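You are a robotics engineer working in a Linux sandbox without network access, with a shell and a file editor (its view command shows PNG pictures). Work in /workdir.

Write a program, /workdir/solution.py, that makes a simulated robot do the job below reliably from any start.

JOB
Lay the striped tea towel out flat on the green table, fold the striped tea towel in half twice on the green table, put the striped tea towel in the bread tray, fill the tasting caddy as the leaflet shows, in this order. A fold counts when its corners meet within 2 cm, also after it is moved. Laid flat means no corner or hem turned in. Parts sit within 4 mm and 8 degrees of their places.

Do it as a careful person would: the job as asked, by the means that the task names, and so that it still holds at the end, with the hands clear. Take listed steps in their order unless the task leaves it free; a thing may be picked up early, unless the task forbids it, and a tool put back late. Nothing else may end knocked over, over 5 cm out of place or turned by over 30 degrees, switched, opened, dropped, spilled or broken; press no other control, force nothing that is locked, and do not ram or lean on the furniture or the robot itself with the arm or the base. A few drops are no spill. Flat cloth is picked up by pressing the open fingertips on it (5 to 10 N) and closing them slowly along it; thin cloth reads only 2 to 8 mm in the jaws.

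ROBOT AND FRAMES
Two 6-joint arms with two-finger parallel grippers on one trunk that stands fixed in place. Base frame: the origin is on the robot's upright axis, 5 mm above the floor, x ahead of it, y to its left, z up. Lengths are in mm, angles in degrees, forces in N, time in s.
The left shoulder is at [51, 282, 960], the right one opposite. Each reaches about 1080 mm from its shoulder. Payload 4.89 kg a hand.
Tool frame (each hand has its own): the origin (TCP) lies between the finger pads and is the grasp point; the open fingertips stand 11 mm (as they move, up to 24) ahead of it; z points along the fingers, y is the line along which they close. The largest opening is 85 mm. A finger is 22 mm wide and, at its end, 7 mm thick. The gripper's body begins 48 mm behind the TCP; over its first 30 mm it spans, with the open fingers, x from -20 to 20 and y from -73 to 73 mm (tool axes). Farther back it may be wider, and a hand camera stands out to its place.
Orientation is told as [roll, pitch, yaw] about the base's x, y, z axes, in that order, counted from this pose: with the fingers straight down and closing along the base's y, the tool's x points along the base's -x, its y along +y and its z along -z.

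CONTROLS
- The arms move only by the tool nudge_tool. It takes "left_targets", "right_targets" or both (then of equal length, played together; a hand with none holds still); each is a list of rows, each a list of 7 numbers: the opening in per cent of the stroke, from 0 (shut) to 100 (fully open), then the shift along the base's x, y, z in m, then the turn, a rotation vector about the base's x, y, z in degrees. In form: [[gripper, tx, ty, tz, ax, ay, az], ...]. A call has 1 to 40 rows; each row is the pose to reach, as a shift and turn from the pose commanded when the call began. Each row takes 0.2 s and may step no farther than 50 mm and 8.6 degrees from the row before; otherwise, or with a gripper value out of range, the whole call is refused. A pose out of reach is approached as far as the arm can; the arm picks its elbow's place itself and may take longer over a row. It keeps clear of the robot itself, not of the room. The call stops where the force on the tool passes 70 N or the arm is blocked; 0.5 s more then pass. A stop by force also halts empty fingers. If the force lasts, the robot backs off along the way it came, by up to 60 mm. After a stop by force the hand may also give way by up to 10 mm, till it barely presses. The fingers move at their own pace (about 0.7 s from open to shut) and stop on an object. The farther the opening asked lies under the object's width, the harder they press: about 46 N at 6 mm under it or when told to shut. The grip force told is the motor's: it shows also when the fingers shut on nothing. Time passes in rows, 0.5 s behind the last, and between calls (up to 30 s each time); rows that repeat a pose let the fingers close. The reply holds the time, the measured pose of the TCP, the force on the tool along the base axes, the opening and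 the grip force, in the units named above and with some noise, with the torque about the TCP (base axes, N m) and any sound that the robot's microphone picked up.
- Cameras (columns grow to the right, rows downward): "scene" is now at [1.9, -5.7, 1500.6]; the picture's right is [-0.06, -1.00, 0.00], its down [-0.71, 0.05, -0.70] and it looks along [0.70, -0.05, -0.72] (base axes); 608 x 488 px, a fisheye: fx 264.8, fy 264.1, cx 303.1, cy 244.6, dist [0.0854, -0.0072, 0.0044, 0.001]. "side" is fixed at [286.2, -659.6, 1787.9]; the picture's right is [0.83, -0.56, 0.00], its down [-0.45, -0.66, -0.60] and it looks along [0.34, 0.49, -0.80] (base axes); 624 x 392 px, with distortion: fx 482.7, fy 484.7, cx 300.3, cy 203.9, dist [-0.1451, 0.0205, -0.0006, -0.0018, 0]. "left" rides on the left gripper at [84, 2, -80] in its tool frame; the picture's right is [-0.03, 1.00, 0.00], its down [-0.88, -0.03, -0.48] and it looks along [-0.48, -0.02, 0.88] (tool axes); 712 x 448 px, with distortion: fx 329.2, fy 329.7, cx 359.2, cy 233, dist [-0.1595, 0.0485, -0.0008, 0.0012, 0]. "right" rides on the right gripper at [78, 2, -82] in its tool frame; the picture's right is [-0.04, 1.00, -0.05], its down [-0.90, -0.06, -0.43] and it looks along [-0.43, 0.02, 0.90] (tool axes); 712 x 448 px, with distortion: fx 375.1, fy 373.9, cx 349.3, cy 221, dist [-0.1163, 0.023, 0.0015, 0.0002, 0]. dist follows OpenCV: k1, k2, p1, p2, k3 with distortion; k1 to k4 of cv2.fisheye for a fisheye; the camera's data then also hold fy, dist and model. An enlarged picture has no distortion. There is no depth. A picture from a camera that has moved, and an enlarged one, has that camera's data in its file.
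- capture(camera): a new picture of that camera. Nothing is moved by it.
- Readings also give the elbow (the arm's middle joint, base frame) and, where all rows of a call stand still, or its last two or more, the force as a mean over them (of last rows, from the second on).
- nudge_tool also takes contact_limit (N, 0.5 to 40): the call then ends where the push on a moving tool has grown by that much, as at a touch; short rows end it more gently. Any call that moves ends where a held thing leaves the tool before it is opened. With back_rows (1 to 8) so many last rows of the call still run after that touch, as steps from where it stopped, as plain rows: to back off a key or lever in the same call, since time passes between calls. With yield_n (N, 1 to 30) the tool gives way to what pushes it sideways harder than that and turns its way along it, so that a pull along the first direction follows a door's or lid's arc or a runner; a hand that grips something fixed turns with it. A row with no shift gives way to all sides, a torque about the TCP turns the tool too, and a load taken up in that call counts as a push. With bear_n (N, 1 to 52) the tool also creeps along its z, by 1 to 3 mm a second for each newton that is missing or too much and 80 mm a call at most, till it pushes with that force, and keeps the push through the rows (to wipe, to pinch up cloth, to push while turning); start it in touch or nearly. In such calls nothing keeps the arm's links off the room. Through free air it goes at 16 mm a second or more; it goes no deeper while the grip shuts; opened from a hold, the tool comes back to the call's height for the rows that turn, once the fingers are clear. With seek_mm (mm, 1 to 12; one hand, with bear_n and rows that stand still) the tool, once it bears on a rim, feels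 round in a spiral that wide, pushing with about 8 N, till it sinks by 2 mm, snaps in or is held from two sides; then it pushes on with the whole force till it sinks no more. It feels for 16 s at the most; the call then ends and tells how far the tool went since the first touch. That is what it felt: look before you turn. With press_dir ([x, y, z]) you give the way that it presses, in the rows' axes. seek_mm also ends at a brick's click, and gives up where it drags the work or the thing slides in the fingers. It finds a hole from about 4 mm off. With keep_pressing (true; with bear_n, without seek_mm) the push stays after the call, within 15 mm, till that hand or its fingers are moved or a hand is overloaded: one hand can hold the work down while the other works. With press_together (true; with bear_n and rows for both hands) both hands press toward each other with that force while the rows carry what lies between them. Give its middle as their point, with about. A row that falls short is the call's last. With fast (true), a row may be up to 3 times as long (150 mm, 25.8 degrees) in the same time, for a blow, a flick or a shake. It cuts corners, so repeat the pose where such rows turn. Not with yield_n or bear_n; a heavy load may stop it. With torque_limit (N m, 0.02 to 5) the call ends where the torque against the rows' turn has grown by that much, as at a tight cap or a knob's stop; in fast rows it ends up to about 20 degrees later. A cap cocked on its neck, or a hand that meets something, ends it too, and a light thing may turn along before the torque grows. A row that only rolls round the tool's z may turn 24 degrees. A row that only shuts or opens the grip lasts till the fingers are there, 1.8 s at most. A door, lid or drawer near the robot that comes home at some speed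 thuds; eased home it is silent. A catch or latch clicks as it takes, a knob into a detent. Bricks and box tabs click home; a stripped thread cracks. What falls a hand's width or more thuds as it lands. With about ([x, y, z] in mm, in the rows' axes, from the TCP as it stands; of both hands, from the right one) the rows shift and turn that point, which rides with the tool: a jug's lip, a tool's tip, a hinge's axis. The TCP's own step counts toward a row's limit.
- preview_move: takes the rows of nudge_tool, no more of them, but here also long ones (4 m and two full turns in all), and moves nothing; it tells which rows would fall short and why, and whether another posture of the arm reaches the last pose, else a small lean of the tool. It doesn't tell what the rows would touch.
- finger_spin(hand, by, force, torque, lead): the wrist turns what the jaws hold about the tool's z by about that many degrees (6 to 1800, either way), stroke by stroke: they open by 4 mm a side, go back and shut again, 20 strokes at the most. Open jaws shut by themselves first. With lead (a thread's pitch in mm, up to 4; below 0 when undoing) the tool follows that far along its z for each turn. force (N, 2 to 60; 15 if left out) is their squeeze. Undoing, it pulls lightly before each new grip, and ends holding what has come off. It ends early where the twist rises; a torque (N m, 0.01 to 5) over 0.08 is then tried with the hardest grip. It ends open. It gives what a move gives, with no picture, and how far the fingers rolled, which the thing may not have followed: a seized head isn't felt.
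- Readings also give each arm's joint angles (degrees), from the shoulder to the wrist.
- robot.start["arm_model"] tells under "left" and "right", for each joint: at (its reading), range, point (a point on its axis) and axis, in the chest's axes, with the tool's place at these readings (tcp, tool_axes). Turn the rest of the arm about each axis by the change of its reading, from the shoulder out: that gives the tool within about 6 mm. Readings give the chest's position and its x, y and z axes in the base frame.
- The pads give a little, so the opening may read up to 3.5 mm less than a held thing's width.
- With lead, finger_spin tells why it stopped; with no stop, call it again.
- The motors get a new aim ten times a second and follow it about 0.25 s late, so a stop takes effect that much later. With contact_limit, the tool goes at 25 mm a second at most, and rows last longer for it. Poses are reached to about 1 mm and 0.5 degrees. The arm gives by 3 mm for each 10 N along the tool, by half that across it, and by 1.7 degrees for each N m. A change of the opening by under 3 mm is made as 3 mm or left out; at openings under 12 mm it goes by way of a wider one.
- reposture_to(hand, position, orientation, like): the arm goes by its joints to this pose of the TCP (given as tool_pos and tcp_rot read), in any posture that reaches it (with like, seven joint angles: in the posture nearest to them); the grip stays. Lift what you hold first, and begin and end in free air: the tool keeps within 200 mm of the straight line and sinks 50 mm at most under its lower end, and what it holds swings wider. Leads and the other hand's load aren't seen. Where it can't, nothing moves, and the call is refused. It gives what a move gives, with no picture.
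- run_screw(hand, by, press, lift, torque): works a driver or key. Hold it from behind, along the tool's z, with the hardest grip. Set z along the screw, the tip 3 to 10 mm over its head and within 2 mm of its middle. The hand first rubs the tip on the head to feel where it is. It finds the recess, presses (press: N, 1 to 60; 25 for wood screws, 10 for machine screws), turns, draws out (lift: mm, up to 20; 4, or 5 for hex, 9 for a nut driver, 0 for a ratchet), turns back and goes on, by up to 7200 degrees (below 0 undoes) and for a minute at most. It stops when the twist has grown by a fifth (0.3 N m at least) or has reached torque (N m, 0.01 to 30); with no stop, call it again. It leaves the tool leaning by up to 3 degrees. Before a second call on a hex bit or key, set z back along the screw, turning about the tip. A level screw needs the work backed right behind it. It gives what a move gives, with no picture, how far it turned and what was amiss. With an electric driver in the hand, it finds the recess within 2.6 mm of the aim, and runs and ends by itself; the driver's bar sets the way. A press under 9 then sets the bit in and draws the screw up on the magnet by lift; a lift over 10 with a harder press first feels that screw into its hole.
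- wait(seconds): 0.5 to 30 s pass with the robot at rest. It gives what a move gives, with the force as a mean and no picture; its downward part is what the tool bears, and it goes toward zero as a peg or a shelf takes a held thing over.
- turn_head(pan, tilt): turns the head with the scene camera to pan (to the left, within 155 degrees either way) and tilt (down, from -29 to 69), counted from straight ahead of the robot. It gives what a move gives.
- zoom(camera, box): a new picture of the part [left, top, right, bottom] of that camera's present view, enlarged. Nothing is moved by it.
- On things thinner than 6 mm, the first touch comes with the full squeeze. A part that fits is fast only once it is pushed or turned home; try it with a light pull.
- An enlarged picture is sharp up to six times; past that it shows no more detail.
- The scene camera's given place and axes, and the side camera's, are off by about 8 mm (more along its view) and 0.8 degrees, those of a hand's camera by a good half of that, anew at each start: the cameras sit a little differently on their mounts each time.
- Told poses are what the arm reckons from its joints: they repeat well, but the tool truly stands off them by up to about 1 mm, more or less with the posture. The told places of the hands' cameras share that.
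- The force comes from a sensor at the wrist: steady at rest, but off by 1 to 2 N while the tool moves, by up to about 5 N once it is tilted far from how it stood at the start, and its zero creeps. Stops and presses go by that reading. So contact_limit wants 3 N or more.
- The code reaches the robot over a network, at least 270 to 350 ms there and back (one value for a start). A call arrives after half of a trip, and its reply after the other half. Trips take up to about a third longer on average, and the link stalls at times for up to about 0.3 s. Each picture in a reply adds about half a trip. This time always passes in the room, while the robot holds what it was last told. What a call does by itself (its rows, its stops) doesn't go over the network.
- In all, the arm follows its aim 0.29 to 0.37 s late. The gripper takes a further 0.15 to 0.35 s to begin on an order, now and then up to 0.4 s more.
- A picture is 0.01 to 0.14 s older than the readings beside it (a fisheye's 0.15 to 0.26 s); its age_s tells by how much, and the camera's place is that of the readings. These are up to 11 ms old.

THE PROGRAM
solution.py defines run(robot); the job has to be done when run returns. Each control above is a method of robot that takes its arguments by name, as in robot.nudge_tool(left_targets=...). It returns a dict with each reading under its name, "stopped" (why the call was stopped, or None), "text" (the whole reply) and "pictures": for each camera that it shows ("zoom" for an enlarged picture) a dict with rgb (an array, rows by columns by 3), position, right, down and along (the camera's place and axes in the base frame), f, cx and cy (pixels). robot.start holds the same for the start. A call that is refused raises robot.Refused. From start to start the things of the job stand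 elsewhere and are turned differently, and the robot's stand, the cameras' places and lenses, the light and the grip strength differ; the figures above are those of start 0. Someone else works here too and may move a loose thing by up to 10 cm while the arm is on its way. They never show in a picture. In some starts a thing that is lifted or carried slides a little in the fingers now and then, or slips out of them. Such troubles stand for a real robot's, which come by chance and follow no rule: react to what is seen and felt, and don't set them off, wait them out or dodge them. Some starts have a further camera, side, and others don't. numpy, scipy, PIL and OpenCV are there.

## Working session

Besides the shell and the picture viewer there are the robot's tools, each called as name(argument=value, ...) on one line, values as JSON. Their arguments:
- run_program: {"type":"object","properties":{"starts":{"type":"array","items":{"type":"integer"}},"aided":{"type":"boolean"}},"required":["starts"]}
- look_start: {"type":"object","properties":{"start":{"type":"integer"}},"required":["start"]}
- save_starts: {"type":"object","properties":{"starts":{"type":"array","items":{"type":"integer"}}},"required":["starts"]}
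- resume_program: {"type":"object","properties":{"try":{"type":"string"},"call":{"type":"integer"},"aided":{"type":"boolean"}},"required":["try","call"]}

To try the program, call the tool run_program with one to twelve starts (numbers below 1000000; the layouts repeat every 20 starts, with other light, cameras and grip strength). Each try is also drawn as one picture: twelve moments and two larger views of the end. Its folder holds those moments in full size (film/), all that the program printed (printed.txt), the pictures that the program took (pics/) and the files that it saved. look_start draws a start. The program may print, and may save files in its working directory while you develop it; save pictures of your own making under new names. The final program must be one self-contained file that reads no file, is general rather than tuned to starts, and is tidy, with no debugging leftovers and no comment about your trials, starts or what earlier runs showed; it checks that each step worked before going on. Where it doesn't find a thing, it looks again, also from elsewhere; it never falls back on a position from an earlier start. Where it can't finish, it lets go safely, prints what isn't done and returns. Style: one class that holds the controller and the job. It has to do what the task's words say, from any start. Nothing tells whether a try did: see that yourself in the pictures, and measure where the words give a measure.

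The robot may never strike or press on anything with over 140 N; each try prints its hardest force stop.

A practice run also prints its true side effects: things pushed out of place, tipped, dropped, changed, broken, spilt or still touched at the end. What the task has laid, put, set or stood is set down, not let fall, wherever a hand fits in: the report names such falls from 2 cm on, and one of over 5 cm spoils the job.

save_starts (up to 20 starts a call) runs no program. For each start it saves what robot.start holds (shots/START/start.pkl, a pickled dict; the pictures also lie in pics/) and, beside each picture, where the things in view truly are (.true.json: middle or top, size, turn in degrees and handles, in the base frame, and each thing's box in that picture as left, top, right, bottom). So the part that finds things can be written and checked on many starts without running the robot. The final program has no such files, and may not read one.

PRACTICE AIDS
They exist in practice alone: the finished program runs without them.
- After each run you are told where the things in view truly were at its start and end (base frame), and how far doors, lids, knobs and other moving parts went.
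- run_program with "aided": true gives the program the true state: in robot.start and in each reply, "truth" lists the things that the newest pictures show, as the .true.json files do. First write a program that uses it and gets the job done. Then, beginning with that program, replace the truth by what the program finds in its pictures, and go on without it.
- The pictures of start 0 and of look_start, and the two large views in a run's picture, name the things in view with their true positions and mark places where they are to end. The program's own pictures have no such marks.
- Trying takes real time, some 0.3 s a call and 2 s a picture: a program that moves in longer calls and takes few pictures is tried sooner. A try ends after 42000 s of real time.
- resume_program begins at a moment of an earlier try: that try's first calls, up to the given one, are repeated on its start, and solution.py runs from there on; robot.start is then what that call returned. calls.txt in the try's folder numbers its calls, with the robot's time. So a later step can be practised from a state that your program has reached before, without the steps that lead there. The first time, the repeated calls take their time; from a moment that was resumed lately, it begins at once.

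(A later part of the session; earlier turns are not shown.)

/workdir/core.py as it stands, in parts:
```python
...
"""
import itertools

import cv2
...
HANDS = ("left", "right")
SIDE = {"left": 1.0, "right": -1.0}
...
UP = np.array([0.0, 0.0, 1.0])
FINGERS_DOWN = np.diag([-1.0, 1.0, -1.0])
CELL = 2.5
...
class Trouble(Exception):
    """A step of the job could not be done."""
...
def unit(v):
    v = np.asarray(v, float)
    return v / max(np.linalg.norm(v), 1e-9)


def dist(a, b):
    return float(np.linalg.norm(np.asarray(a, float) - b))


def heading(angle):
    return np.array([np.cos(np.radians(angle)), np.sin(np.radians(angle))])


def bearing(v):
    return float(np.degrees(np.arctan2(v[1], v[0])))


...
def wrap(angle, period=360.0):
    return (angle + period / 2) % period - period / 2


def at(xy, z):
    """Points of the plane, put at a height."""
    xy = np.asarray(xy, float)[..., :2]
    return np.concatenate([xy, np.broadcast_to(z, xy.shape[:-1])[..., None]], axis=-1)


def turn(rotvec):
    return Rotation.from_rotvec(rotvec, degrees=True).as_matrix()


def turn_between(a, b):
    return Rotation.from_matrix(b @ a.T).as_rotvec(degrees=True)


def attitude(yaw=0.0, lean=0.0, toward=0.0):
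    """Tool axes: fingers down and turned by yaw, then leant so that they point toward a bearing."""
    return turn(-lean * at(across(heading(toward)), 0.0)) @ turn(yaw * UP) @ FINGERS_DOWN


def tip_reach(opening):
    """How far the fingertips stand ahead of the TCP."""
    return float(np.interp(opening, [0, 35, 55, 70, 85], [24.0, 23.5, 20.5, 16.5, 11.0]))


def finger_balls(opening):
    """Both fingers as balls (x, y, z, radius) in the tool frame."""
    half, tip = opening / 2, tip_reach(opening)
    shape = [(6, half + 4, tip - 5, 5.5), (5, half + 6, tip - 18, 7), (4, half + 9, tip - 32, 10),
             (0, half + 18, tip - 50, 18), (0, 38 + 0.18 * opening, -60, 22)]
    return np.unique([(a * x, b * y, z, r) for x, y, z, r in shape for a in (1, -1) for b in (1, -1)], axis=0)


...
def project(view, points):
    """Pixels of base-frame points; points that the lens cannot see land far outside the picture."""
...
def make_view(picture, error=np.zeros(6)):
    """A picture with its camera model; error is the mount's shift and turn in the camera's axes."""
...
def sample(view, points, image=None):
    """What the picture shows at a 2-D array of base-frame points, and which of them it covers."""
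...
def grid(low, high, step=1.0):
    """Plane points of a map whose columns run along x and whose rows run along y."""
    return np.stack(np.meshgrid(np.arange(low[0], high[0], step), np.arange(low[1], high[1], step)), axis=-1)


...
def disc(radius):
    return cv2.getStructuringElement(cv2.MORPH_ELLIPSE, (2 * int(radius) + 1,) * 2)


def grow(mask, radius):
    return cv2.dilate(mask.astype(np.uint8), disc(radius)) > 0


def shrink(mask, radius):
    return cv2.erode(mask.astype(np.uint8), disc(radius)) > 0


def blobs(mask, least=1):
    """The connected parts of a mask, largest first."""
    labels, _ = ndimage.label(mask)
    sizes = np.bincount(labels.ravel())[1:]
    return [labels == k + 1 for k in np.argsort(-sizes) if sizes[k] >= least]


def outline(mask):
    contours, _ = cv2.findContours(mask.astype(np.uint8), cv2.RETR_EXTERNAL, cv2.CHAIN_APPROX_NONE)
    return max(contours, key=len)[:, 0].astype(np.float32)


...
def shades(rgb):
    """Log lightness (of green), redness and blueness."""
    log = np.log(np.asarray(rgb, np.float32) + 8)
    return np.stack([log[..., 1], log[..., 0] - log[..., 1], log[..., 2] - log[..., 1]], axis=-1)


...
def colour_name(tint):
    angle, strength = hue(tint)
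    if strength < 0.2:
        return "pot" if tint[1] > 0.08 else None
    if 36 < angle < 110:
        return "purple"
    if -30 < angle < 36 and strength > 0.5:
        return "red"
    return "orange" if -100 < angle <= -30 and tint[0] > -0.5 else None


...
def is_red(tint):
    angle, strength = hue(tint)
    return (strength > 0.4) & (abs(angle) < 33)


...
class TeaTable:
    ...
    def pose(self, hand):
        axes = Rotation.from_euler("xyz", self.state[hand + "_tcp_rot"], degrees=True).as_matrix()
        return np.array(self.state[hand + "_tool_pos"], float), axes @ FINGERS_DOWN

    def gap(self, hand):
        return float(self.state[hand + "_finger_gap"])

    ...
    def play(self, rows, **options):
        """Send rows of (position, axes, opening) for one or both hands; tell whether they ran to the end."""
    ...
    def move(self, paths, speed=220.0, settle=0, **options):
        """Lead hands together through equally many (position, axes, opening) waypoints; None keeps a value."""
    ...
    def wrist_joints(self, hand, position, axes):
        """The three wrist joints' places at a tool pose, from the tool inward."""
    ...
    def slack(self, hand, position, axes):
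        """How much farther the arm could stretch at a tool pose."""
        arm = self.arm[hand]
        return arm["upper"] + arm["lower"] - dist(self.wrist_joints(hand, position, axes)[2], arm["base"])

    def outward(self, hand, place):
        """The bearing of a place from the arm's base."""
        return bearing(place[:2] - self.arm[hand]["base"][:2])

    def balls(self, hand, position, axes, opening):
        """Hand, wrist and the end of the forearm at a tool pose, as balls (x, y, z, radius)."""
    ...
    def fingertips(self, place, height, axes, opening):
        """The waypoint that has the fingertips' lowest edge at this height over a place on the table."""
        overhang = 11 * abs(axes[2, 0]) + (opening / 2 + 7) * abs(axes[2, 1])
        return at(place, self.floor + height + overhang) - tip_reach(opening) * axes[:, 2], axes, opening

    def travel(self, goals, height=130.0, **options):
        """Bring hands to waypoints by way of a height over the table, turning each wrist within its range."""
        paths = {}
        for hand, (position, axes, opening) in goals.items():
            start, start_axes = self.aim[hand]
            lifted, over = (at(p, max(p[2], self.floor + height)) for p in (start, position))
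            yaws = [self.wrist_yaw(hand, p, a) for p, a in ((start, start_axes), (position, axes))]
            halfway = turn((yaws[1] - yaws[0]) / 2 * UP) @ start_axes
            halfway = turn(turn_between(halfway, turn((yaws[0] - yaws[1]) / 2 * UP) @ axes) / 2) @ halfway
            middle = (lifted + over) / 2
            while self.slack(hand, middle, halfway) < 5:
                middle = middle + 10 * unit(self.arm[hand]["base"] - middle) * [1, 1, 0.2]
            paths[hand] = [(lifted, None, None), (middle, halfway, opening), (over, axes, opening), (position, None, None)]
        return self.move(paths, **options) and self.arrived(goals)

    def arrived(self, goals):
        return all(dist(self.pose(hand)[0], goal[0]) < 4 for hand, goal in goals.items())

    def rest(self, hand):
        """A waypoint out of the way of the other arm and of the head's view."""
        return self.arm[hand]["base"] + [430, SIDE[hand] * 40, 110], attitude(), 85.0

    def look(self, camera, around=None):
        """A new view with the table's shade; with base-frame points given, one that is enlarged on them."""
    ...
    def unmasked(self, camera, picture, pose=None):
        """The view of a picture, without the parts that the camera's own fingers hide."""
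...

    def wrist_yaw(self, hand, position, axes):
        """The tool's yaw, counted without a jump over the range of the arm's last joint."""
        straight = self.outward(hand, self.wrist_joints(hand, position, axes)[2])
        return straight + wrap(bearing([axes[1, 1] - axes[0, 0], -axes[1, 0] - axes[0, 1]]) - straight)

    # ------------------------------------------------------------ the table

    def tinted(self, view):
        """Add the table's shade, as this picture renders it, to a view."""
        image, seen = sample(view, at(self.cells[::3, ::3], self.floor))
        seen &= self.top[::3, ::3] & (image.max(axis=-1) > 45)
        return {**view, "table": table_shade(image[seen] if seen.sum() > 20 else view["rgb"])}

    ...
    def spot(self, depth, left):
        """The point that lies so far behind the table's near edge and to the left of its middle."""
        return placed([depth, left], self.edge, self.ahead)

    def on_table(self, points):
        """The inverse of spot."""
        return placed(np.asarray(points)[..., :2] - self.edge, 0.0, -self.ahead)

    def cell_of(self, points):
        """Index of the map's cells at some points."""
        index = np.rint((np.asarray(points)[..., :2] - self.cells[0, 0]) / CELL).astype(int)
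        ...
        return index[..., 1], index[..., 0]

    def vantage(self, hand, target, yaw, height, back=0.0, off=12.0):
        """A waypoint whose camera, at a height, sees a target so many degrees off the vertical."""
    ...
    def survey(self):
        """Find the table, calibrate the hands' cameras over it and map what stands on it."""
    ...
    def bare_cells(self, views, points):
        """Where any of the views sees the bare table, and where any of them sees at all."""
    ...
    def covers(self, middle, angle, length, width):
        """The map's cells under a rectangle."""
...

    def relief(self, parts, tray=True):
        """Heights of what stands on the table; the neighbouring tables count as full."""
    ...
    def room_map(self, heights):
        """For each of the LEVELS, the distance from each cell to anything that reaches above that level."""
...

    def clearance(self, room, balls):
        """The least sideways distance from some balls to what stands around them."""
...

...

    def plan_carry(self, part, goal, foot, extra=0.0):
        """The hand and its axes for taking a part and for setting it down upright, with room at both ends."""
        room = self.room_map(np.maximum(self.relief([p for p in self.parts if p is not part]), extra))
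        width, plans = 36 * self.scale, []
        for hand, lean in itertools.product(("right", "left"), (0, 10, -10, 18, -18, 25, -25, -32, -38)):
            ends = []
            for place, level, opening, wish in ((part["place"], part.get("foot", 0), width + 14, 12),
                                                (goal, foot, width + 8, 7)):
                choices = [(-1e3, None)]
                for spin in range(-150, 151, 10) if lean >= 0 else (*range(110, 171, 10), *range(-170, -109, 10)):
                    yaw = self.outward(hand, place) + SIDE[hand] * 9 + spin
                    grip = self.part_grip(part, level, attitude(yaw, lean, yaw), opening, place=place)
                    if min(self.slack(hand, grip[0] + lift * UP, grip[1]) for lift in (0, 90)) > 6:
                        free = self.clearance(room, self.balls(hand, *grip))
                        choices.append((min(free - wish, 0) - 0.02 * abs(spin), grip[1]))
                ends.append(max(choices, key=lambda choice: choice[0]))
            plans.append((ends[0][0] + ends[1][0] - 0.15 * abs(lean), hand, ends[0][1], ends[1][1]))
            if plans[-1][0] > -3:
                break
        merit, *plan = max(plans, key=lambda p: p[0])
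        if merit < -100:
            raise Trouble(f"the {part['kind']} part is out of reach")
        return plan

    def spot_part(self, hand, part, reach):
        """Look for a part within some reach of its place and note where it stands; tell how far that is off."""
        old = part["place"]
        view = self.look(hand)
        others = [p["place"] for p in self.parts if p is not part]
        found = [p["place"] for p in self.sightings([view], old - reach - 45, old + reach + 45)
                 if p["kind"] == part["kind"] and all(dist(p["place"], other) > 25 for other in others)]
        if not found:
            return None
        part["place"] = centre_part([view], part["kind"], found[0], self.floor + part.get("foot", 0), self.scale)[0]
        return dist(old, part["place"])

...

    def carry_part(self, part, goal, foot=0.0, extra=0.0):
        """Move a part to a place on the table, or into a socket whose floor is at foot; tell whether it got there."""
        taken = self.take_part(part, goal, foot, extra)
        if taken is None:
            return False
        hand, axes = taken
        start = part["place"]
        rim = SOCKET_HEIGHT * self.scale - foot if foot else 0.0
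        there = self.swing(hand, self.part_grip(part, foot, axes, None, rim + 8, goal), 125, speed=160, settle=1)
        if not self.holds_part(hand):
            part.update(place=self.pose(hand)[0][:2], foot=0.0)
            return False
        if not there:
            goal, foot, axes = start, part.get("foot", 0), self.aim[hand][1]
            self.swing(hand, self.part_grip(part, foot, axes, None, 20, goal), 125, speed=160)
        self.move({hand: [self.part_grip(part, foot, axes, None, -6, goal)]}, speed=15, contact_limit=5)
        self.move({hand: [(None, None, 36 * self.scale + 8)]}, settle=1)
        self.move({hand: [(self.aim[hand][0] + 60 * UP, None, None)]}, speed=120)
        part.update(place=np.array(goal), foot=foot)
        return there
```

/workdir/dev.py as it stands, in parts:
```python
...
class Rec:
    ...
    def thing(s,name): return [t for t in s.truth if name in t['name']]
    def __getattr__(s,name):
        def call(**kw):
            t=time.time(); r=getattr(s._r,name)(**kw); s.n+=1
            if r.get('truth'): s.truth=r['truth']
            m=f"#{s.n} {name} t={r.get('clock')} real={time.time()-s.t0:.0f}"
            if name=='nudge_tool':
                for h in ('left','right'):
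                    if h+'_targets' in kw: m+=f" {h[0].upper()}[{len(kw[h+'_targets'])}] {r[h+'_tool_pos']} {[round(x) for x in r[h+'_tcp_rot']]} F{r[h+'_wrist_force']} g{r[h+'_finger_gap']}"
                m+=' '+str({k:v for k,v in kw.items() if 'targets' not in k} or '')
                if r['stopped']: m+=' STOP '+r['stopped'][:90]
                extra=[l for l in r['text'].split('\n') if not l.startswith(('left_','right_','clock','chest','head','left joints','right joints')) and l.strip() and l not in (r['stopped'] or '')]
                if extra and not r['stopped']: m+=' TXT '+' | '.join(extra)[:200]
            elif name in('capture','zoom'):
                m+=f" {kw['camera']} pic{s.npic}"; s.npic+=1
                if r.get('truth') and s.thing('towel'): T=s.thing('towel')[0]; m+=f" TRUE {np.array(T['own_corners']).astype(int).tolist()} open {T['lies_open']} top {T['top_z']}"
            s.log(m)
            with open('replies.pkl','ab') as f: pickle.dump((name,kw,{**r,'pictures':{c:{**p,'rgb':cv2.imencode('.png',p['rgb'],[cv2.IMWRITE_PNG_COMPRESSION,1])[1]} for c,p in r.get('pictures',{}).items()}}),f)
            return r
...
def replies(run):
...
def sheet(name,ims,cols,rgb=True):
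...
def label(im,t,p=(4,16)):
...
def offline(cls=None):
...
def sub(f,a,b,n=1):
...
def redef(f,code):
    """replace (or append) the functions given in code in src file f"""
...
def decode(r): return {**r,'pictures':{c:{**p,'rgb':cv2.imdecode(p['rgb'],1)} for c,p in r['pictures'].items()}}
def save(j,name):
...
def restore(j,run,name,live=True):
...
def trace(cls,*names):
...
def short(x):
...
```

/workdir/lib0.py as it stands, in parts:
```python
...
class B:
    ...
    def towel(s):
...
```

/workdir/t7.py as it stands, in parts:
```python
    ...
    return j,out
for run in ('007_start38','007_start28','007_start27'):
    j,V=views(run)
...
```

View /workdir/v/a.png

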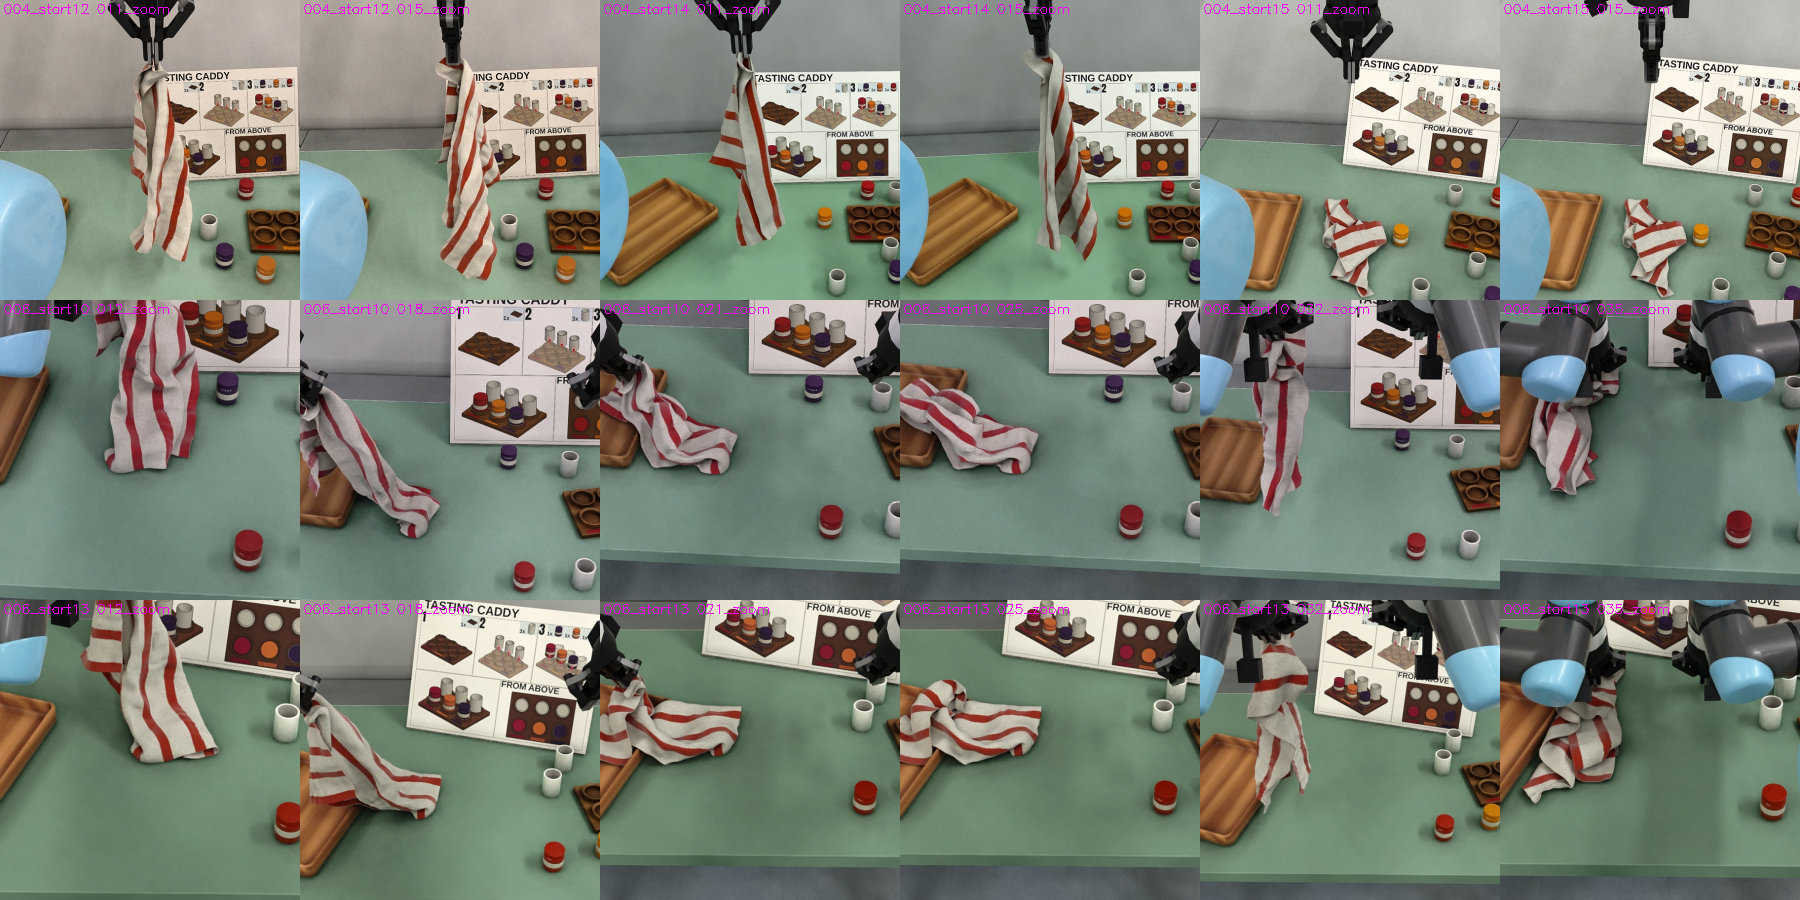

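```bash
cd /workdir && cat > t8.py <<'E'
from dev import *
from core import *
j=offline()
print({k:short(v) for k,v in j.arm['left'].items()},j.arm['right']['offset'])
E=[]
for run in sorted(glob.glob('runs/00[67]*')):
    for k,(n,kw,r) in enumerate(replies(run)):
        if n!='nudge_tool': continue
        j.state.update(r)
        for h in HANDS:
            a=j.arm[h]; e=np.radians(r[h+'_joint angles'][3])
            s=a['upper']+a['lower']-np.sqrt(a['upper']**2+a['lower']**2+2*a['upper']*a['lower']*np.cos(e))
            J=r[h+'_joint angles']
            E.append((j.slack(h,*j.pose(h))-s, j.wrist_yaw(h,*j.pose(h))-j.outward(h,j.wrist_joints(h,*j.pose(h))[2])+J[6]))
        if 'other arm' in r['text']:
            A,B=(j.balls(h,*j.pose(h),j.gap(h)) for h in HANDS)
            D=np.linalg.norm(A[:,None,:3]-B[None,:,:3],axis=-1)-A[:,None,3]-B[None,:,3]
            print(run,k+1,round(D.min()),np.array(np.unravel_index(D.argmin(),D.shape))-len(A),[l[60:170] for l in r['text'].split('\n') if 'other arm' in l])
E=np.array(E); print(E.min(0),E.max(0))
E
python3 t8.py
```

```text
{'base': [59.7, 419.9, 960.0], 'upper': 424.97, 'lower': 392.05, 'offset': -134.03, 'wrist': 99.96, 'tool': 242.07, 'camera': [91.4, 2.7, -93.7]} 133.9668
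runs/006_start13 10 0 [-23  -9] ['ow 14 (row 14: the arm would meet the other arm; short by 23.0 mm and 0.0 degrees)']
runs/006_start19 10 -6 [-23  -8] ['ow 15 (row 15: the arm would meet the other arm; short by 5.0 mm and 0.0 degrees)']
[  -0.73802016 -185.44892694] [  0.29388139 135.45606767]
```

```bash
cd /workdir && cat > t9.py <<'E'
from dev import *
from core import *
ims=[]
for run in ('007_start38','007_start28','007_start27'):
    j=restore(offline(),run,'survey',False); V=[]
    for k,(n,kw,r) in enumerate(replies('runs/'+run)[:j.ncall]):
        if n=='nudge_tool': j.state.update(r)
        if n=='capture' and kw['camera'] in HANDS:
            h=kw['camera']; V.append(j.tinted(j.unmasked(h,decode(r)['pictures'][h]))); T=[t for t in r['truth'] if 'towel' in t['name']] or T
    c=np.array(T[0]['centre'][:2]); low=c-150
    img,seen=sample(V[2],at(grid(low,c+150,.6),j.floor))
    img=np.ascontiguousarray(img)
    for k,p in enumerate(T[0]['own_corners']):
        q=((p[:2]-low)/.6).astype(int); cv2.circle(img,tuple(q),6,(0,0,255),1); label(img,f'{k}:{p[2]-j.floor:.0f}',tuple(q+8))
    ims.append(img)
sheet('v/a.png',ims,3)
E
python3 t9.py
```

```text
(no output)
```

View /workdir/v/a.png

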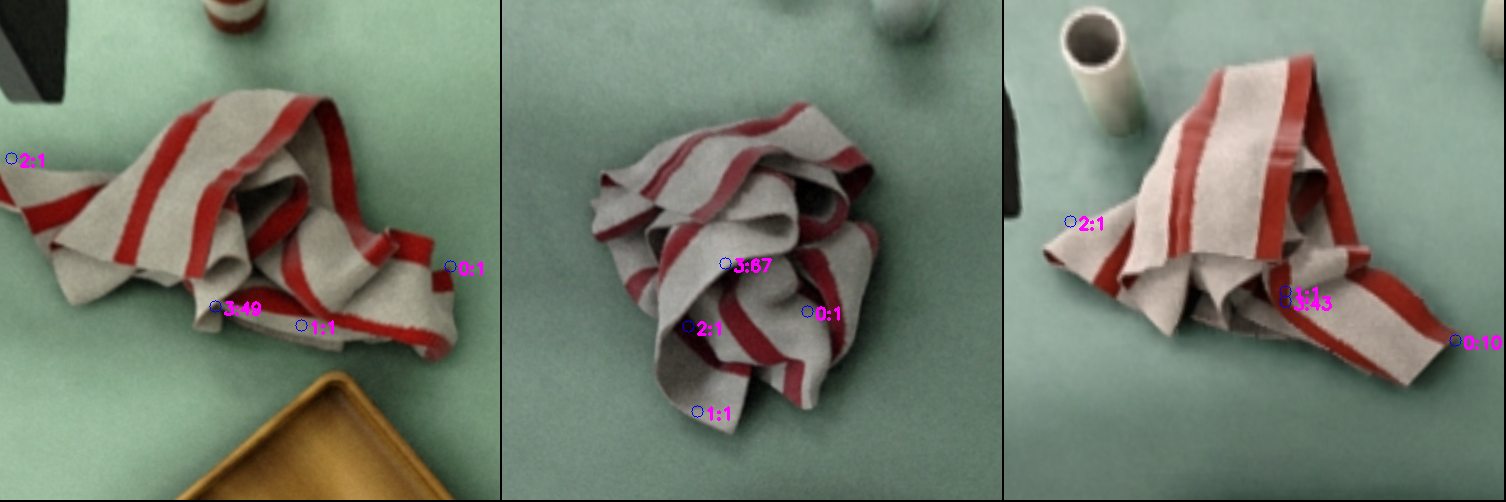

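```bash
cd /workdir && python3 - <<'E'
from dev import *
sub('c_','''    return "orange" if -100 < angle <= -30 and tint[0] > -0.5 else None''','''    return "orange" if -100 < angle <= -30 and tint[0] > (-0.9 if strength > 0.9 else -0.5) else None''')
redef('m_','''
    def travel(self, goals, height=130.0, **options):
        """Bring hands to waypoints by way of a height over the table, turning each wrist within its range."""
        paths = {}
        spins = {hand: self.wrist_yaw(hand, *goal[:2]) - self.wrist_yaw(hand, *self.aim[hand])
                 for hand, goal in goals.items()}
        shares = np.linspace(0, 1, 3 + int(max(map(abs, spins.values())) / 23))
        for hand, (position, axes, opening) in goals.items():
            start, start_axes = self.aim[hand]
            lifted, over = (at(p, max(p[2], self.floor + height)) for p in (start, position))
            tilt = turn_between(start_axes, turn(-spins[hand] * UP) @ axes)
            paths[hand] = []
            for share in shares:
                between = turn(share * spins[hand] * UP) @ turn(share * tilt) @ start_axes
                point = lifted + share * (over - lifted)
                while self.slack(hand, point, between) < 6:
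                    point = point + 4 * unit(self.arm[hand]["base"] - point) * [1, 1, 0.2]
                paths[hand].append((point, between, opening if share else None))
            paths[hand].append((position, None, None))
        return self.move(paths, **options) and self.arrived(goals)
''')
redef('a_','''
def ball_gap(a, b):
    """The least distance between two sets of balls (x, y, z, radius)."""
    return float((np.linalg.norm(a[:, None, :3] - b[:, :3], axis=-1) - a[:, None, 3] - b[:, 3]).min())
''')
sub('a_','import itertools\n','import functools\nimport itertools\n')
sub('a_','def finger_balls(','@functools.lru_cache(64)\ndef finger_balls(')
E
cat > src/d_towel.py <<'E'


# ---------------------------------------------------------------- the towel in pictures

TOWEL_LENGTH, TOWEL_WIDTH = 400.0, 250.0
STRIPE_PITCH, STRIPE_WIDTH = 50.0, 13.0


def tips(mask):
    """The convex points of an outline in a 1 mm map, as (point, bearing into the cloth, angle)."""
    line = ndimage.gaussian_filter1d(outline(mask), 1.5, axis=0, mode="wrap")
    back, on = (np.roll(line, shift, axis=0) - line for shift in (20, -20))
    first, second = (np.degrees(np.arctan2(v[:, 1], v[:, 0])) for v in (back, on))
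    angle = (second - first) % 360
    peaks = np.flatnonzero((angle == ndimage.minimum_filter1d(angle, 25, mode="wrap")) & (angle < 168))
    return [(line[k], first[k] + angle[k] / 2, angle[k]) for k in peaks]


def match_corner(cloth, red, point, inward):
    """How well a tip looks like a true corner: likeness, point, bearings of its long and short hem, red hem."""
    along, over = np.meshgrid(np.arange(-10.0, 38, 4), np.arange(-11.0, 58, 2))
    inside = (along > 0) & (over > 0)
    nearness = np.exp(-np.hypot(along, over) / 45)
    best = (0.0,)
    for red_hem, side, swing in itertools.product((True, False), (1, -1), range(-24, 25, 6)):
        stripe = inside & ((over if red_hem else -over) % STRIPE_PITCH < STRIPE_WIDTH)
        long, short = inward + swing - side * 45, inward + swing + side * 45
        apexes = point + grid((-4, -4), (5, 5), 2).reshape(-1, 2)
        spots = apexes[:, None] + (along[..., None] * heading(long) + over[..., None] * heading(short)).reshape(-1, 2)
        has_cloth, has_red = (cv2.remap(image, spots.astype(np.float32), None, cv2.INTER_LINEAR) for image in (cloth, red))
        likeness = 1.0
        for region, seen in ((along < 0, 1 - has_cloth), (over < 0, 1 - has_cloth), (stripe, has_red),
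                             (inside & ~stripe, has_cloth * (1 - has_red))):
            weights = (region * nearness).ravel()
            likeness = likeness * (seen @ weights) / weights.sum()
        if likeness.max() >= best[0]:
            best = (float(likeness.max()), apexes[likeness.argmax()], long, short, red_hem)
    return dict(zip(("likeness", "point", "long", "short", "red"), best))
E
cat > src/q_cloth.py <<'E'

    # ------------------------------------------------------------ handling cloth
    # A "hold" is the fingertips' x, y and height over the table, the yaw, and the lean as a plane vector.

    def waypoint(self, hold, opening):
        return self.fingertips(hold[:2], hold[2], attitude(hold[3], np.hypot(*hold[4:]), bearing(hold[4:])), opening)

    def hold(self, hand):
        """The hold that a hand has now."""
        position, axes = self.aim[hand]
        tip = position + tip_reach(self.opening[hand]) * axes[:, 2]
        height = position[2] - self.fingertips(tip, 0.0, axes, self.opening[hand])[0][2]
        lean = np.degrees(np.arccos(min(-axes[2, 2], 1.0))) * unit(axes[:2, 2])
        return np.array([*tip[:2], height, self.wrist_yaw(hand, position, axes), *lean])

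    def ease(self, holds, before, ground):
        """Lean the hands, near to what the holds wish, so that they reach and keep off each other and the things."""
        def leant(leans):
            return {hand: np.r_[holds[hand][:4], lean] for hand, lean in zip(holds, leans.reshape(-1, 2))}

        def faults(leans):
            poses = {hand: (*self.aim[hand], self.opening[hand]) for hand in HANDS}
            poses.update({hand: self.waypoint(hold, self.opening[hand]) for hand, hold in leant(leans).items()})
            balls = {hand: self.balls(hand, *poses[hand]) for hand in HANDS}
            short = [22 - ball_gap(*balls.values())]
            for hand in holds:
                bulk = balls[hand][balls[hand][:, 3] > 20]
                short += [2 * (14 - self.slack(hand, *poses[hand][:2])),
                          10 - (bulk[:, 2] - bulk[:, 3] - self.floor - ground[self.cell_of(bulk)]).min()]
            return np.r_[np.maximum(short, 0), 0.15 * (leans - wish), 0.15 * (leans - start)]

        wish, start = (np.concatenate([source[hand][4:] for hand in holds]) for source in (holds, before))
        return leant(optimize.least_squares(faults, start + 0.1, xtol=1e-3, ftol=1e-3, max_nfev=25).x)

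    def lead(self, tracks, **options):
        """Lead the fingertips through equally many holds; tell whether they got to the last."""
        ground = cv2.dilate(self.relief(self.parts), disc(30 / CELL))
        last = eased = {hand: self.hold(hand) for hand in tracks}
        paths = {hand: [] for hand in tracks}
        for holds in zip(*tracks.values()):
            change = {hand: np.asarray(hold) - last[hand] for hand, hold in zip(tracks, holds)}
            count = 1 + int(max(max(np.linalg.norm(c[:3]) / 80, abs(c[3]) / 15) for c in change.values()))
            for _ in range(count):
                last = {hand: last[hand] + change[hand] / count for hand in tracks}
                eased = self.ease(last, eased, ground)
                for hand in tracks:
                    paths[hand].append(self.waypoint(eased[hand], self.opening[hand]))
        return self.move(paths, **options) and self.arrived({hand: path[-1] for hand, path in paths.items()})

    def pinch_choices(self, hand, place, yaw, strict, room):
        """The holds in which a hand can pinch at a place, as (cost, hold, balls), the best first."""
        choices = []
        for spin, lean in itertools.product(range(-180, 180, 15), (0, 12, -12, 22, -22, 30, -30, -38)):
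            pose = self.fingertips(place, 2.0, attitude(yaw + spin, lean, yaw + spin), PINCH)
            turned = self.wrist_yaw(hand, *pose[:2])
            if self.slack(hand, pose[0] + 50 * UP, pose[1]) > 8 and abs(turned - self.straight(hand, *pose[:2])) < 155:
                balls = self.balls(hand, *pose)
                free = self.clearance(room, balls)
                if free > 2:
                    cost = strict * abs(wrap(spin, 180)) + 0.05 * abs(spin) + 0.7 * abs(lean) + 3 * max(12 - free, 0)
                    choices.append((cost, np.array([*place, 0.0, turned, *lean * heading(turned)]), balls))
        return sorted(choices, key=lambda choice: choice[0])

    def plan_pinch(self, spots, strict=0.3):
        """Hands and holds, in the order of one or two (place, yaw) spots, for pinching there; or None."""
        room, plans = self.room_map(self.relief(self.parts)), []
        for hands in itertools.permutations(HANDS, len(spots)):
            choices = [self.pinch_choices(hand, *spot, strict, room) for hand, spot in zip(hands, spots)]
            crossed = -sum(SIDE[hand] * self.on_table(place)[1] for hand, (place, _) in zip(hands, spots))
            if crossed > 60 and len(spots) > 1:
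                continue
            for pick in sorted(itertools.product(*choices), key=lambda p: sum(choice[0] for choice in p)):
                if len(pick) == 1 or ball_gap(pick[0][2], pick[1][2]) > 16:
                    plans.append((sum(choice[0] for choice in pick) + 0.2 * crossed,
                                  {hand: choice[1] for hand, choice in zip(hands, pick)}))
                    break
        return min(plans, key=lambda plan: plan[0], default=(0, None))[1]

    def has_cloth(self, hand):
        return self.opening[hand] == 0 and self.gap(hand) > 0.8

    def pinch(self, holds):
        """Press the open fingertips on the cloth and close them; tell whether every hand has hold of it."""
        def raised(height):
            return {hand: self.waypoint(hold + [0, 0, height, 0, 0, 0], PINCH) for hand, hold in holds.items()}

        apart = {hand: (position - 70 * at(heading(self.outward(hand, position)), 0.0) * [0.3, 2, 0], axes, PINCH)
                 for hand, (position, axes, _) in raised(110).items()}
        self.travel({hand: apart.get(hand, self.rest(hand)) for hand in HANDS})
        self.move({hand: [raised(50)[hand], raised(14)[hand]] for hand in holds}, speed=120)
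        if not self.arrived(raised(14)):
            return False
        self.play({hand: [(*self.aim[hand], PINCH)] * 6 + [(*self.aim[hand], 0.0)] * 2 for hand in holds},
                  bear_n=7, press_dir=[0, 0, -1])
        return all(self.has_cloth(hand) for hand in holds)

    def let_go(self, hands, opening=30.0):
        """Open the fingers and take them up out of the cloth."""
        self.move({hand: [(None, None, opening)] for hand in hands}, settle=1)
        self.lead({hand: [self.hold(hand) + [0, 0, 90, 0, 0, 0]] for hand in hands}, speed=100)
E
cat > src/r_towel.py <<'E'

    # ------------------------------------------------------------ laying the towel flat

    def plan_bed(self):
        """Choose the strip of table between tray and caddy on which the towel is to lie: its middle and depth."""
        depth, left = np.moveaxis(self.on_table(self.cells), -1, 0)
        tray = left[self.covers(*self.tray)].min()
        caddy = left[self.covers(self.caddy[:2], self.caddy[2], 177 * self.scale, 130 * self.scale)].max()
        self.bed = max((tray + caddy) / 2, tray - TOWEL_WIDTH / 2 - 55)
        lane = (abs(left - self.bed) < TOWEL_WIDTH / 2 + 10) & (depth > 100)
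        self.bed_depth = depth[lane & ((self.leaflet > 0) | ~self.top)].min()

    def see_towel(self):
        """Look down on the bed with both hands: the towel as 1 mm maps, and the tips of its outline."""
        self.travel({hand: self.vantage(hand, self.spot(200, self.bed), self.ahead - SIDE[hand] * 90, 380, 10, 27)
                     for hand in HANDS}, settle=2)
        views = [self.look(hand) for hand in HANDS]
        low = self.spot(240, self.bed) - 330
        points = grid(low, low + 660)
        bare, covered = self.bare_cells(views, points)
        taken = grow(self.relief(self.parts) > 0, 2) | ~shrink(self.top, 1)
        reds, weights = [], []
        for view in views:
            image, seen = sample(view, at(points, self.floor + 2))
            reds.append(is_red(shades(image) - view["table"]))
            weights.append(seen + 1e-3)
        red = np.average(reds, axis=0, weights=weights)
        pieces = blobs(grow(shrink(covered & ~bare & ~taken[self.cell_of(points)], 2), 2), 3000)
        if not pieces:
            raise Trouble("the towel is not to be seen on the table")
        mask = ndimage.binary_fill_holes(max(pieces, key=lambda piece: red[piece].sum()))
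        cloth, red = mask.astype(np.float32), (red * mask).astype(np.float32)
        found = [{**match_corner(cloth, red, point, inward), "tip": low + point, "inward": inward, "angle": angle}
                 for point, inward, angle in tips(mask)]
        return {"low": low, "mask": mask, "red": red, "views": views,
                "tips": [{**tip, "point": low + tip["point"]} for tip in found]}

    def clear_bed(self, towel):
        """Set aside the parts that stand where the towel is to be spread; tell whether there were any."""
        heap = np.zeros(self.top.shape)
        heap[self.cell_of(towel["low"] + np.argwhere(shrink(towel["mask"], 12))[:, ::-1])] = 45
        depth, left = np.moveaxis(self.on_table(self.cells), -1, 0)
        aside = abs(left - self.bed) - 200 - 50 * np.clip(1 - depth / 150, 0, 1)
        usable = (shrink(self.top, 40 / CELL) & (left < self.bed)
                  & (np.linalg.norm(self.cells - self.arm["right"]["base"][:2], axis=-1) < 890))
        moved = False
        for part in sorted(self.parts, key=lambda p: aside[self.cell_of(p["place"])]):
            for _ in range(4):
                room = self.room_map(np.maximum(self.relief([p for p in self.parts if p is not part]), heap))[0]
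                merit = np.where(usable & (room > 34), np.minimum(room, 55) + 0.5 * np.minimum(aside, 15), -1e3)
                goal = np.unravel_index(merit.argmax(), merit.shape)
                now = aside[self.cell_of(part["place"])]
                if now > 0 or merit[goal] < -100 or aside[goal] < now + 10:
                    break
                self.carry_part(part, self.cells[goal], extra=heap)
                moved = True
        return moved

    def grasp_spot(self, tip):
        """Where to pinch at a tip of the outline, and the yaw that is to point at the other hand."""
        if tip["likeness"] > CORNER:
            return tip["point"] + 22 * heading(tip["long"]) + 16 * heading(tip["short"]), tip["short"]
        return tip["tip"] + (22 + max(90 - tip["angle"], 0) / 3) * heading(tip["inward"]), tip["inward"]

    def pair_merit(self, a, b):
        """How much two tips promise: most as the two corners of a short hem, else by being far apart."""
        span = dist(a["tip"], b["tip"])
        merit = min(span, 280) / 200 + sum(min(t["likeness"] / CORNER, 1.3) ** 2 - t["angle"] / 300 for t in (a, b))
        if min(a["likeness"], b["likeness"]) > CORNER and a["red"] != b["red"] and span < 1.12 * TOWEL_WIDTH:
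            line = unit(b["tip"] - a["tip"])
            merit += 1.5 + 0.5 * (heading(a["short"]) - heading(b["short"])) @ line
        return merit

    def spread(self, towel):
        """Take the towel up by two tips, pull it taut between the hands and draw it over the table's edge."""
        for pair in sorted(itertools.combinations(towel["tips"], 2), key=lambda p: -self.pair_merit(*p))[:25]:
            spots = [self.grasp_spot(tip) for tip in pair]
            holds = self.plan_pinch(spots) if dist(spots[0][0], spots[1][0]) > 70 else None
            if holds:
                break
        else:
            raise Trouble("the towel offers no hold to both hands")
        if not self.pinch(holds):
            self.let_go(HANDS)
            return
        twist = {hand: wrap(holds[hand][3] - yaw) if tip["likeness"] > CORNER else 0.0
                 for hand, (_, yaw), tip in zip(holds, spots, pair)}

        def abreast(depth, height, span):
            return {hand: np.array([*self.spot(depth, self.bed + SIDE[hand] * span / 2), height,
                                    self.ahead - SIDE[hand] * np.clip(90 - SIDE[hand] * twist[hand], 40, 140), 0, 0])
                    for hand in HANDS}

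        def draw(*stages, **options):
            return self.lead({hand: [abreast(*stage)[hand] for stage in stages] for hand in HANDS}, **options)

        middle, line = (spots[0][0] + spots[1][0]) / 2, holds["left"][:2] - holds["right"][:2]
        span = np.linalg.norm(line)
        high, tracks = abreast(70, 440, span), {hand: [holds[hand] + [0, 0, 120, 0, 0, 0]] for hand in HANDS}
        for share, hand in itertools.product(np.linspace(0.25, 1, 4), HANDS):
            hold = tracks[hand][0] + share * (high[hand] - tracks[hand][0])
            hold[:2] = (middle + share * (self.spot(70, self.bed) - middle)
                        + SIDE[hand] * span / 2 * heading(bearing(line) + share * wrap(self.ahead + 90 - bearing(line))))
            tracks[hand].append(hold)
        self.lead(tracks, speed=180, settle=2)
        draw((70, 440, 480), speed=15, contact_limit=3.5)
        span = dist(*(self.hold(hand)[:2] for hand in HANDS)) - 6
        self.debug("taut", span)
        draw((70, 440, span), (-70, 440, span), (-60, 150, span), speed=160)
        end, narrow = min(self.bed_depth - 30, TOWEL_LENGTH + 5), min(span, TOWEL_WIDTH)
        draw((40, 75, span), (150, 70, min(span, 340)), (260, 50, narrow), (end, 20, narrow), (end, 6, narrow), speed=120)
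        self.debug("laid", span)
        self.let_go(HANDS)

    def debug(self, *a):
        pass
E
python3 - <<'E'
from dev import *
sub('d_','STRIPE_PITCH, STRIPE_WIDTH = 50.0, 13.0\n','STRIPE_PITCH, STRIPE_WIDTH = 50.0, 13.0\nCORNER = 0.45\nPINCH = 40.0\n')
redef('m_','''
    def wrist_yaw(self, hand, position, axes):
        """The tool's yaw, counted without a jump over the range of the arm's last joint."""
        straight = self.straight(hand, position, axes)
        return straight + wrap(bearing([axes[1, 1] - axes[0, 0], -axes[1, 0] - axes[0, 1]]) - straight)

    def straight(self, hand, position, axes):
        """The yaw at which the arm's last joint is in the middle of its range."""
        return self.outward(hand, self.wrist_joints(hand, position, axes)[2])
''')
E
cat > dj.py <<'E'
"""dev subclass with logging"""
from core import *
from dev import *
def towel_img(j,t,C=None):
    P=grid(t['low'],t['low']+660); S=[sample(v,at(P,j.floor+2)) for v in t['views']]
    w=np.array([s[1]+1e-3 for s in S])[...,None]; im=((np.array([s[0] for s in S])*w).sum(0)/w.sum(0)).astype(np.uint8)
    im=np.ascontiguousarray(im)
    for p in outline(t['mask']).astype(int)[::3]: im[p[1],p[0]]=(255,255,0)
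    for c in t['tips']:
        if c['likeness']>.25:
            q=(c['point']-t['low']).astype(int); cv2.line(im,tuple(q),tuple((q+30*heading(c['short'])).astype(int)),(255,0,255),1)
            cv2.putText(im,f"{'wr'[c['red']]}{c['likeness']*100:.0f}",tuple((q-22*heading(c['inward'])+[-14,5]).astype(int)),0,.45,(0,0,0),1)
    if C is not None:
        for k,p in enumerate(C):
            q=(p[:2]-t['low']).astype(int); cv2.circle(im,tuple(q),3,(0,0,255),-1); cv2.putText(im,str(k),tuple(q+4),0,.45,(0,0,255),1)
    return im[110:550,50:560]
class J(TeaTable):
    nsee=0; ndbg=0; film=True
    def C(s): return np.array(s.robot.thing('towel')[0]['own_corners']) if s.robot.truth and s.robot.thing('towel') else None
    def see_towel(s,*a,**k):
        t=super().see_towel(*a,**k); s.nsee+=1
        cv2.imwrite(f'see{s.nsee:02d}.png',towel_img(s,t,s.C())[...,::-1])
        pickle.dump((t,s.C()),open(f'see{s.nsee:02d}.pkl','wb')); save(s,f'see{s.nsee:02d}')
        return t
    def debug(s,name,*a):
        s.robot.log('DBG',name,short(a))
        if not s.film: return
        s.ndbg+=1
        if not hasattr(s,'sv'): s.sv=make_view(s.robot.capture(camera='scene')['pictures']['scene']); s.sv['rgb']=s.sv['rgb'][:1,:1]
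        m=(s.pose('left')[0]+s.pose('right')[0])/2
        c=at(s.spot(200,s.bed),s.floor+60) if name!='taut' else m-[0,0,200]
        p=project(s.sv,c); b=(np.r_[p-75,p+75]).astype(int).tolist()
        cv2.imwrite(f'dbg{s.ndbg:02d}_{name}.png',s.robot.zoom(camera='scene',box=b)['pictures']['zoom']['rgb'][...,::-1])
trace(TeaTable,'plan_carry','spot_part','carry_part','survey','plan_pinch','pinch','lead')
E
cat > solution.py <<'E'
import sys
sys.path.insert(0,'/workdir')
from dj import *
def run(robot):
    r=Rec(robot); j=J(r)
    j.survey(); save(j,'survey'); j.plan_bed()
    r.log('MAP',short([j.floor,j.edge,j.ahead,j.breadth,j.caddy,j.tray,j.bed,j.bed_depth,j.parts]))
    t=j.see_towel()
    if j.clear_bed(t): t=j.see_towel()
    for k in range(3):
        j.spread(t); t=j.see_towel()
E
cat > fake.py <<'E'
"""kinematic stand-in for the robot: checks rows, reach, arm gap"""
from dj import *
class Fake:
    class Refused(Exception): pass
    truth=None; n=0
    def __init__(s,quiet=False): s.start=pickle.load(open('/workdir/shots/0/start.pkl','rb')); s.quiet=quiet; s.t=0; s.bad=[]
    def log(s,*a): pass
    def nudge_tool(s,**kw):
        j=s.j; out={'stopped':None,'text':''}; P={h:(*j.aim[h],j.opening[h]) for h in HANDS}; worst=[1e3,1e3,0,0]
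        hs=[h for h in HANDS if h+'_targets' in kw]
        for k in range(len(kw[hs[0]+'_targets'])):
            for h in hs:
                r=np.array(kw[h+'_targets'][k]); new=(j.aim[h][0]+r[1:4]*1000,turn(r[4:])@j.aim[h][1],r[0]*.85)
                assert dist(new[0],P[h][0])<=50 and np.linalg.norm(turn_between(P[h][1],new[1]))<=8.6
                P[h]=new; worst[0]=min(worst[0],j.slack(h,*new[:2])); worst[2]=max(worst[2],abs(j.wrist_yaw(h,*new[:2])-j.straight(h,*new[:2]))); worst[3]=max(worst[3],np.degrees(np.arccos(min(1,-new[1][2,2]))))
            worst[1]=min(worst[1],ball_gap(*(j.balls(h,*P[h]) for h in HANDS))); s.t+=.2
            if kw.get('contact_limit') and len(hs)==2 and dist(*(P[h][0]+24*P[h][1][:,2] for h in HANDS))>s.D: out['stopped']='taut'; break
        for h in hs:
            out[h+'_tool_pos']=P[h][0]; out[h+'_tcp_rot']=Rotation.from_matrix(P[h][1]@FINGERS_DOWN).as_euler('xyz',degrees=True); out[h+'_finger_gap']=max(P[h][2],3)
        if worst[0]<2 or worst[1]<5 or worst[2]>170: s.bad.append((s.n,np.round(worst).tolist()))
        if not s.quiet: print(s.n,k+1,np.round(worst),[P[h][0].round().tolist() for h in hs])
        s.n+=1
        return out
def fake(run,name,quiet=False,cls=TeaTable):
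    f=Fake(quiet); j=cls(f); f.j=j; f.D=300; return restore(j,run,name,False)
E
cat > t9.py <<'E'
from fake import *
ims=[]
for run in ('007_start38','007_start28','007_start27'):
    j=fake(run,'survey',run!='007_start38'); V=[]; st=dict(j.state)
    for k,(n,kw,r) in enumerate(replies('runs/'+run)[:j.ncall]):
        if n=='nudge_tool': j.state.update(r)
        if n=='capture' and kw['camera'] in HANDS:
            h=kw['camera']; V.append(j.tinted(j.unmasked(h,decode(r)['pictures'][h]))); T=[t for t in r['truth'] if 'towel' in t['name']] or T
    j.state=st; j.plan_bed(); j.look=lambda h:V[2] if h=='left' else V[11]
    t0=time.time(); t=j.see_towel(); t1=time.time(); ims.append(towel_img(j,t,np.array(T[0]['own_corners'])))
    j.spread(t); print(j.bed,j.bed_depth,j.robot.bad,t1-t0,time.time()-t1,j.robot.t)
sheet('v/a.png',ims,3)
E
python3 dev.py; python3 t9.py
```

```text
0 19 [63. 69. 76. 10.] [[776.0, 129.0, 1032.0], [783.0, -123.0, 1030.0]]
1 35 [ 51.  67. 129.  10.] [[863.0, 154.0, 880.0], [663.0, -8.0, 880.0]]
2 7 [ 39.  17. 132.   0.] [[882.0, 103.0, 784.0], [679.0, 79.0, 784.0]]
3 8 [ 43.  17. 132.   0.] [[882.0, 103.0, 784.0], [679.0, 79.0, 784.0]]
4 38 [ 25.  20. 132.   1.] [[643.0, 103.0, 1211.0], [647.0, -102.0, 1211.0]]
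5 16 [ 76. 101.  78.   0.] [[642.0, 150.0, 1211.0], [648.0, -150.0, 1211.0]]
6 19 [ 90. 184.  78.   0.] [[512.0, 145.0, 921.0], [518.0, -149.0, 921.0]]
7 26 [ 14. 140.  84.  15.] [[973.0, 133.0, 779.0], [978.0, -123.0, 780.0]]
8 2 [ 14. 175.  84.  15.] [[973.0, 133.0, 779.0], [978.0, -123.0, 780.0]]
9 6 [ 14. 175.  84.  17.] [[972.0, 133.0, 869.0], [977.0, -123.0, 870.0]]
-79.42757140590145 466.8862336513993 [] 0.2856018543243408 0.8977663516998291 35.19999999999996
-11.195012887677763 458.0368048679118 [] 0.28519558906555176 0.9039359092712402 30.999999999999922
-65.83902777133054 412.18668559062075 [] 0.25252270698547363 0.7987074851989746 29.999999999999925
```

View /workdir/v/a.png

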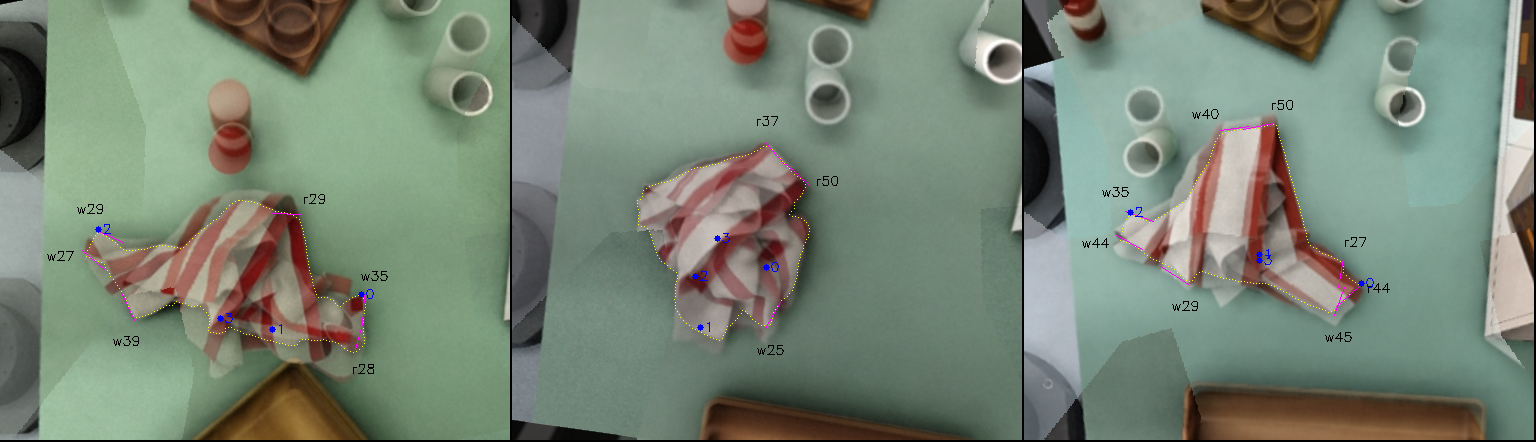

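```bash
cd /workdir && python3 -c "
from dev import *
sub('d_','CORNER = 0.45','CORNER = 0.55')"
```

```text
(no output)
```

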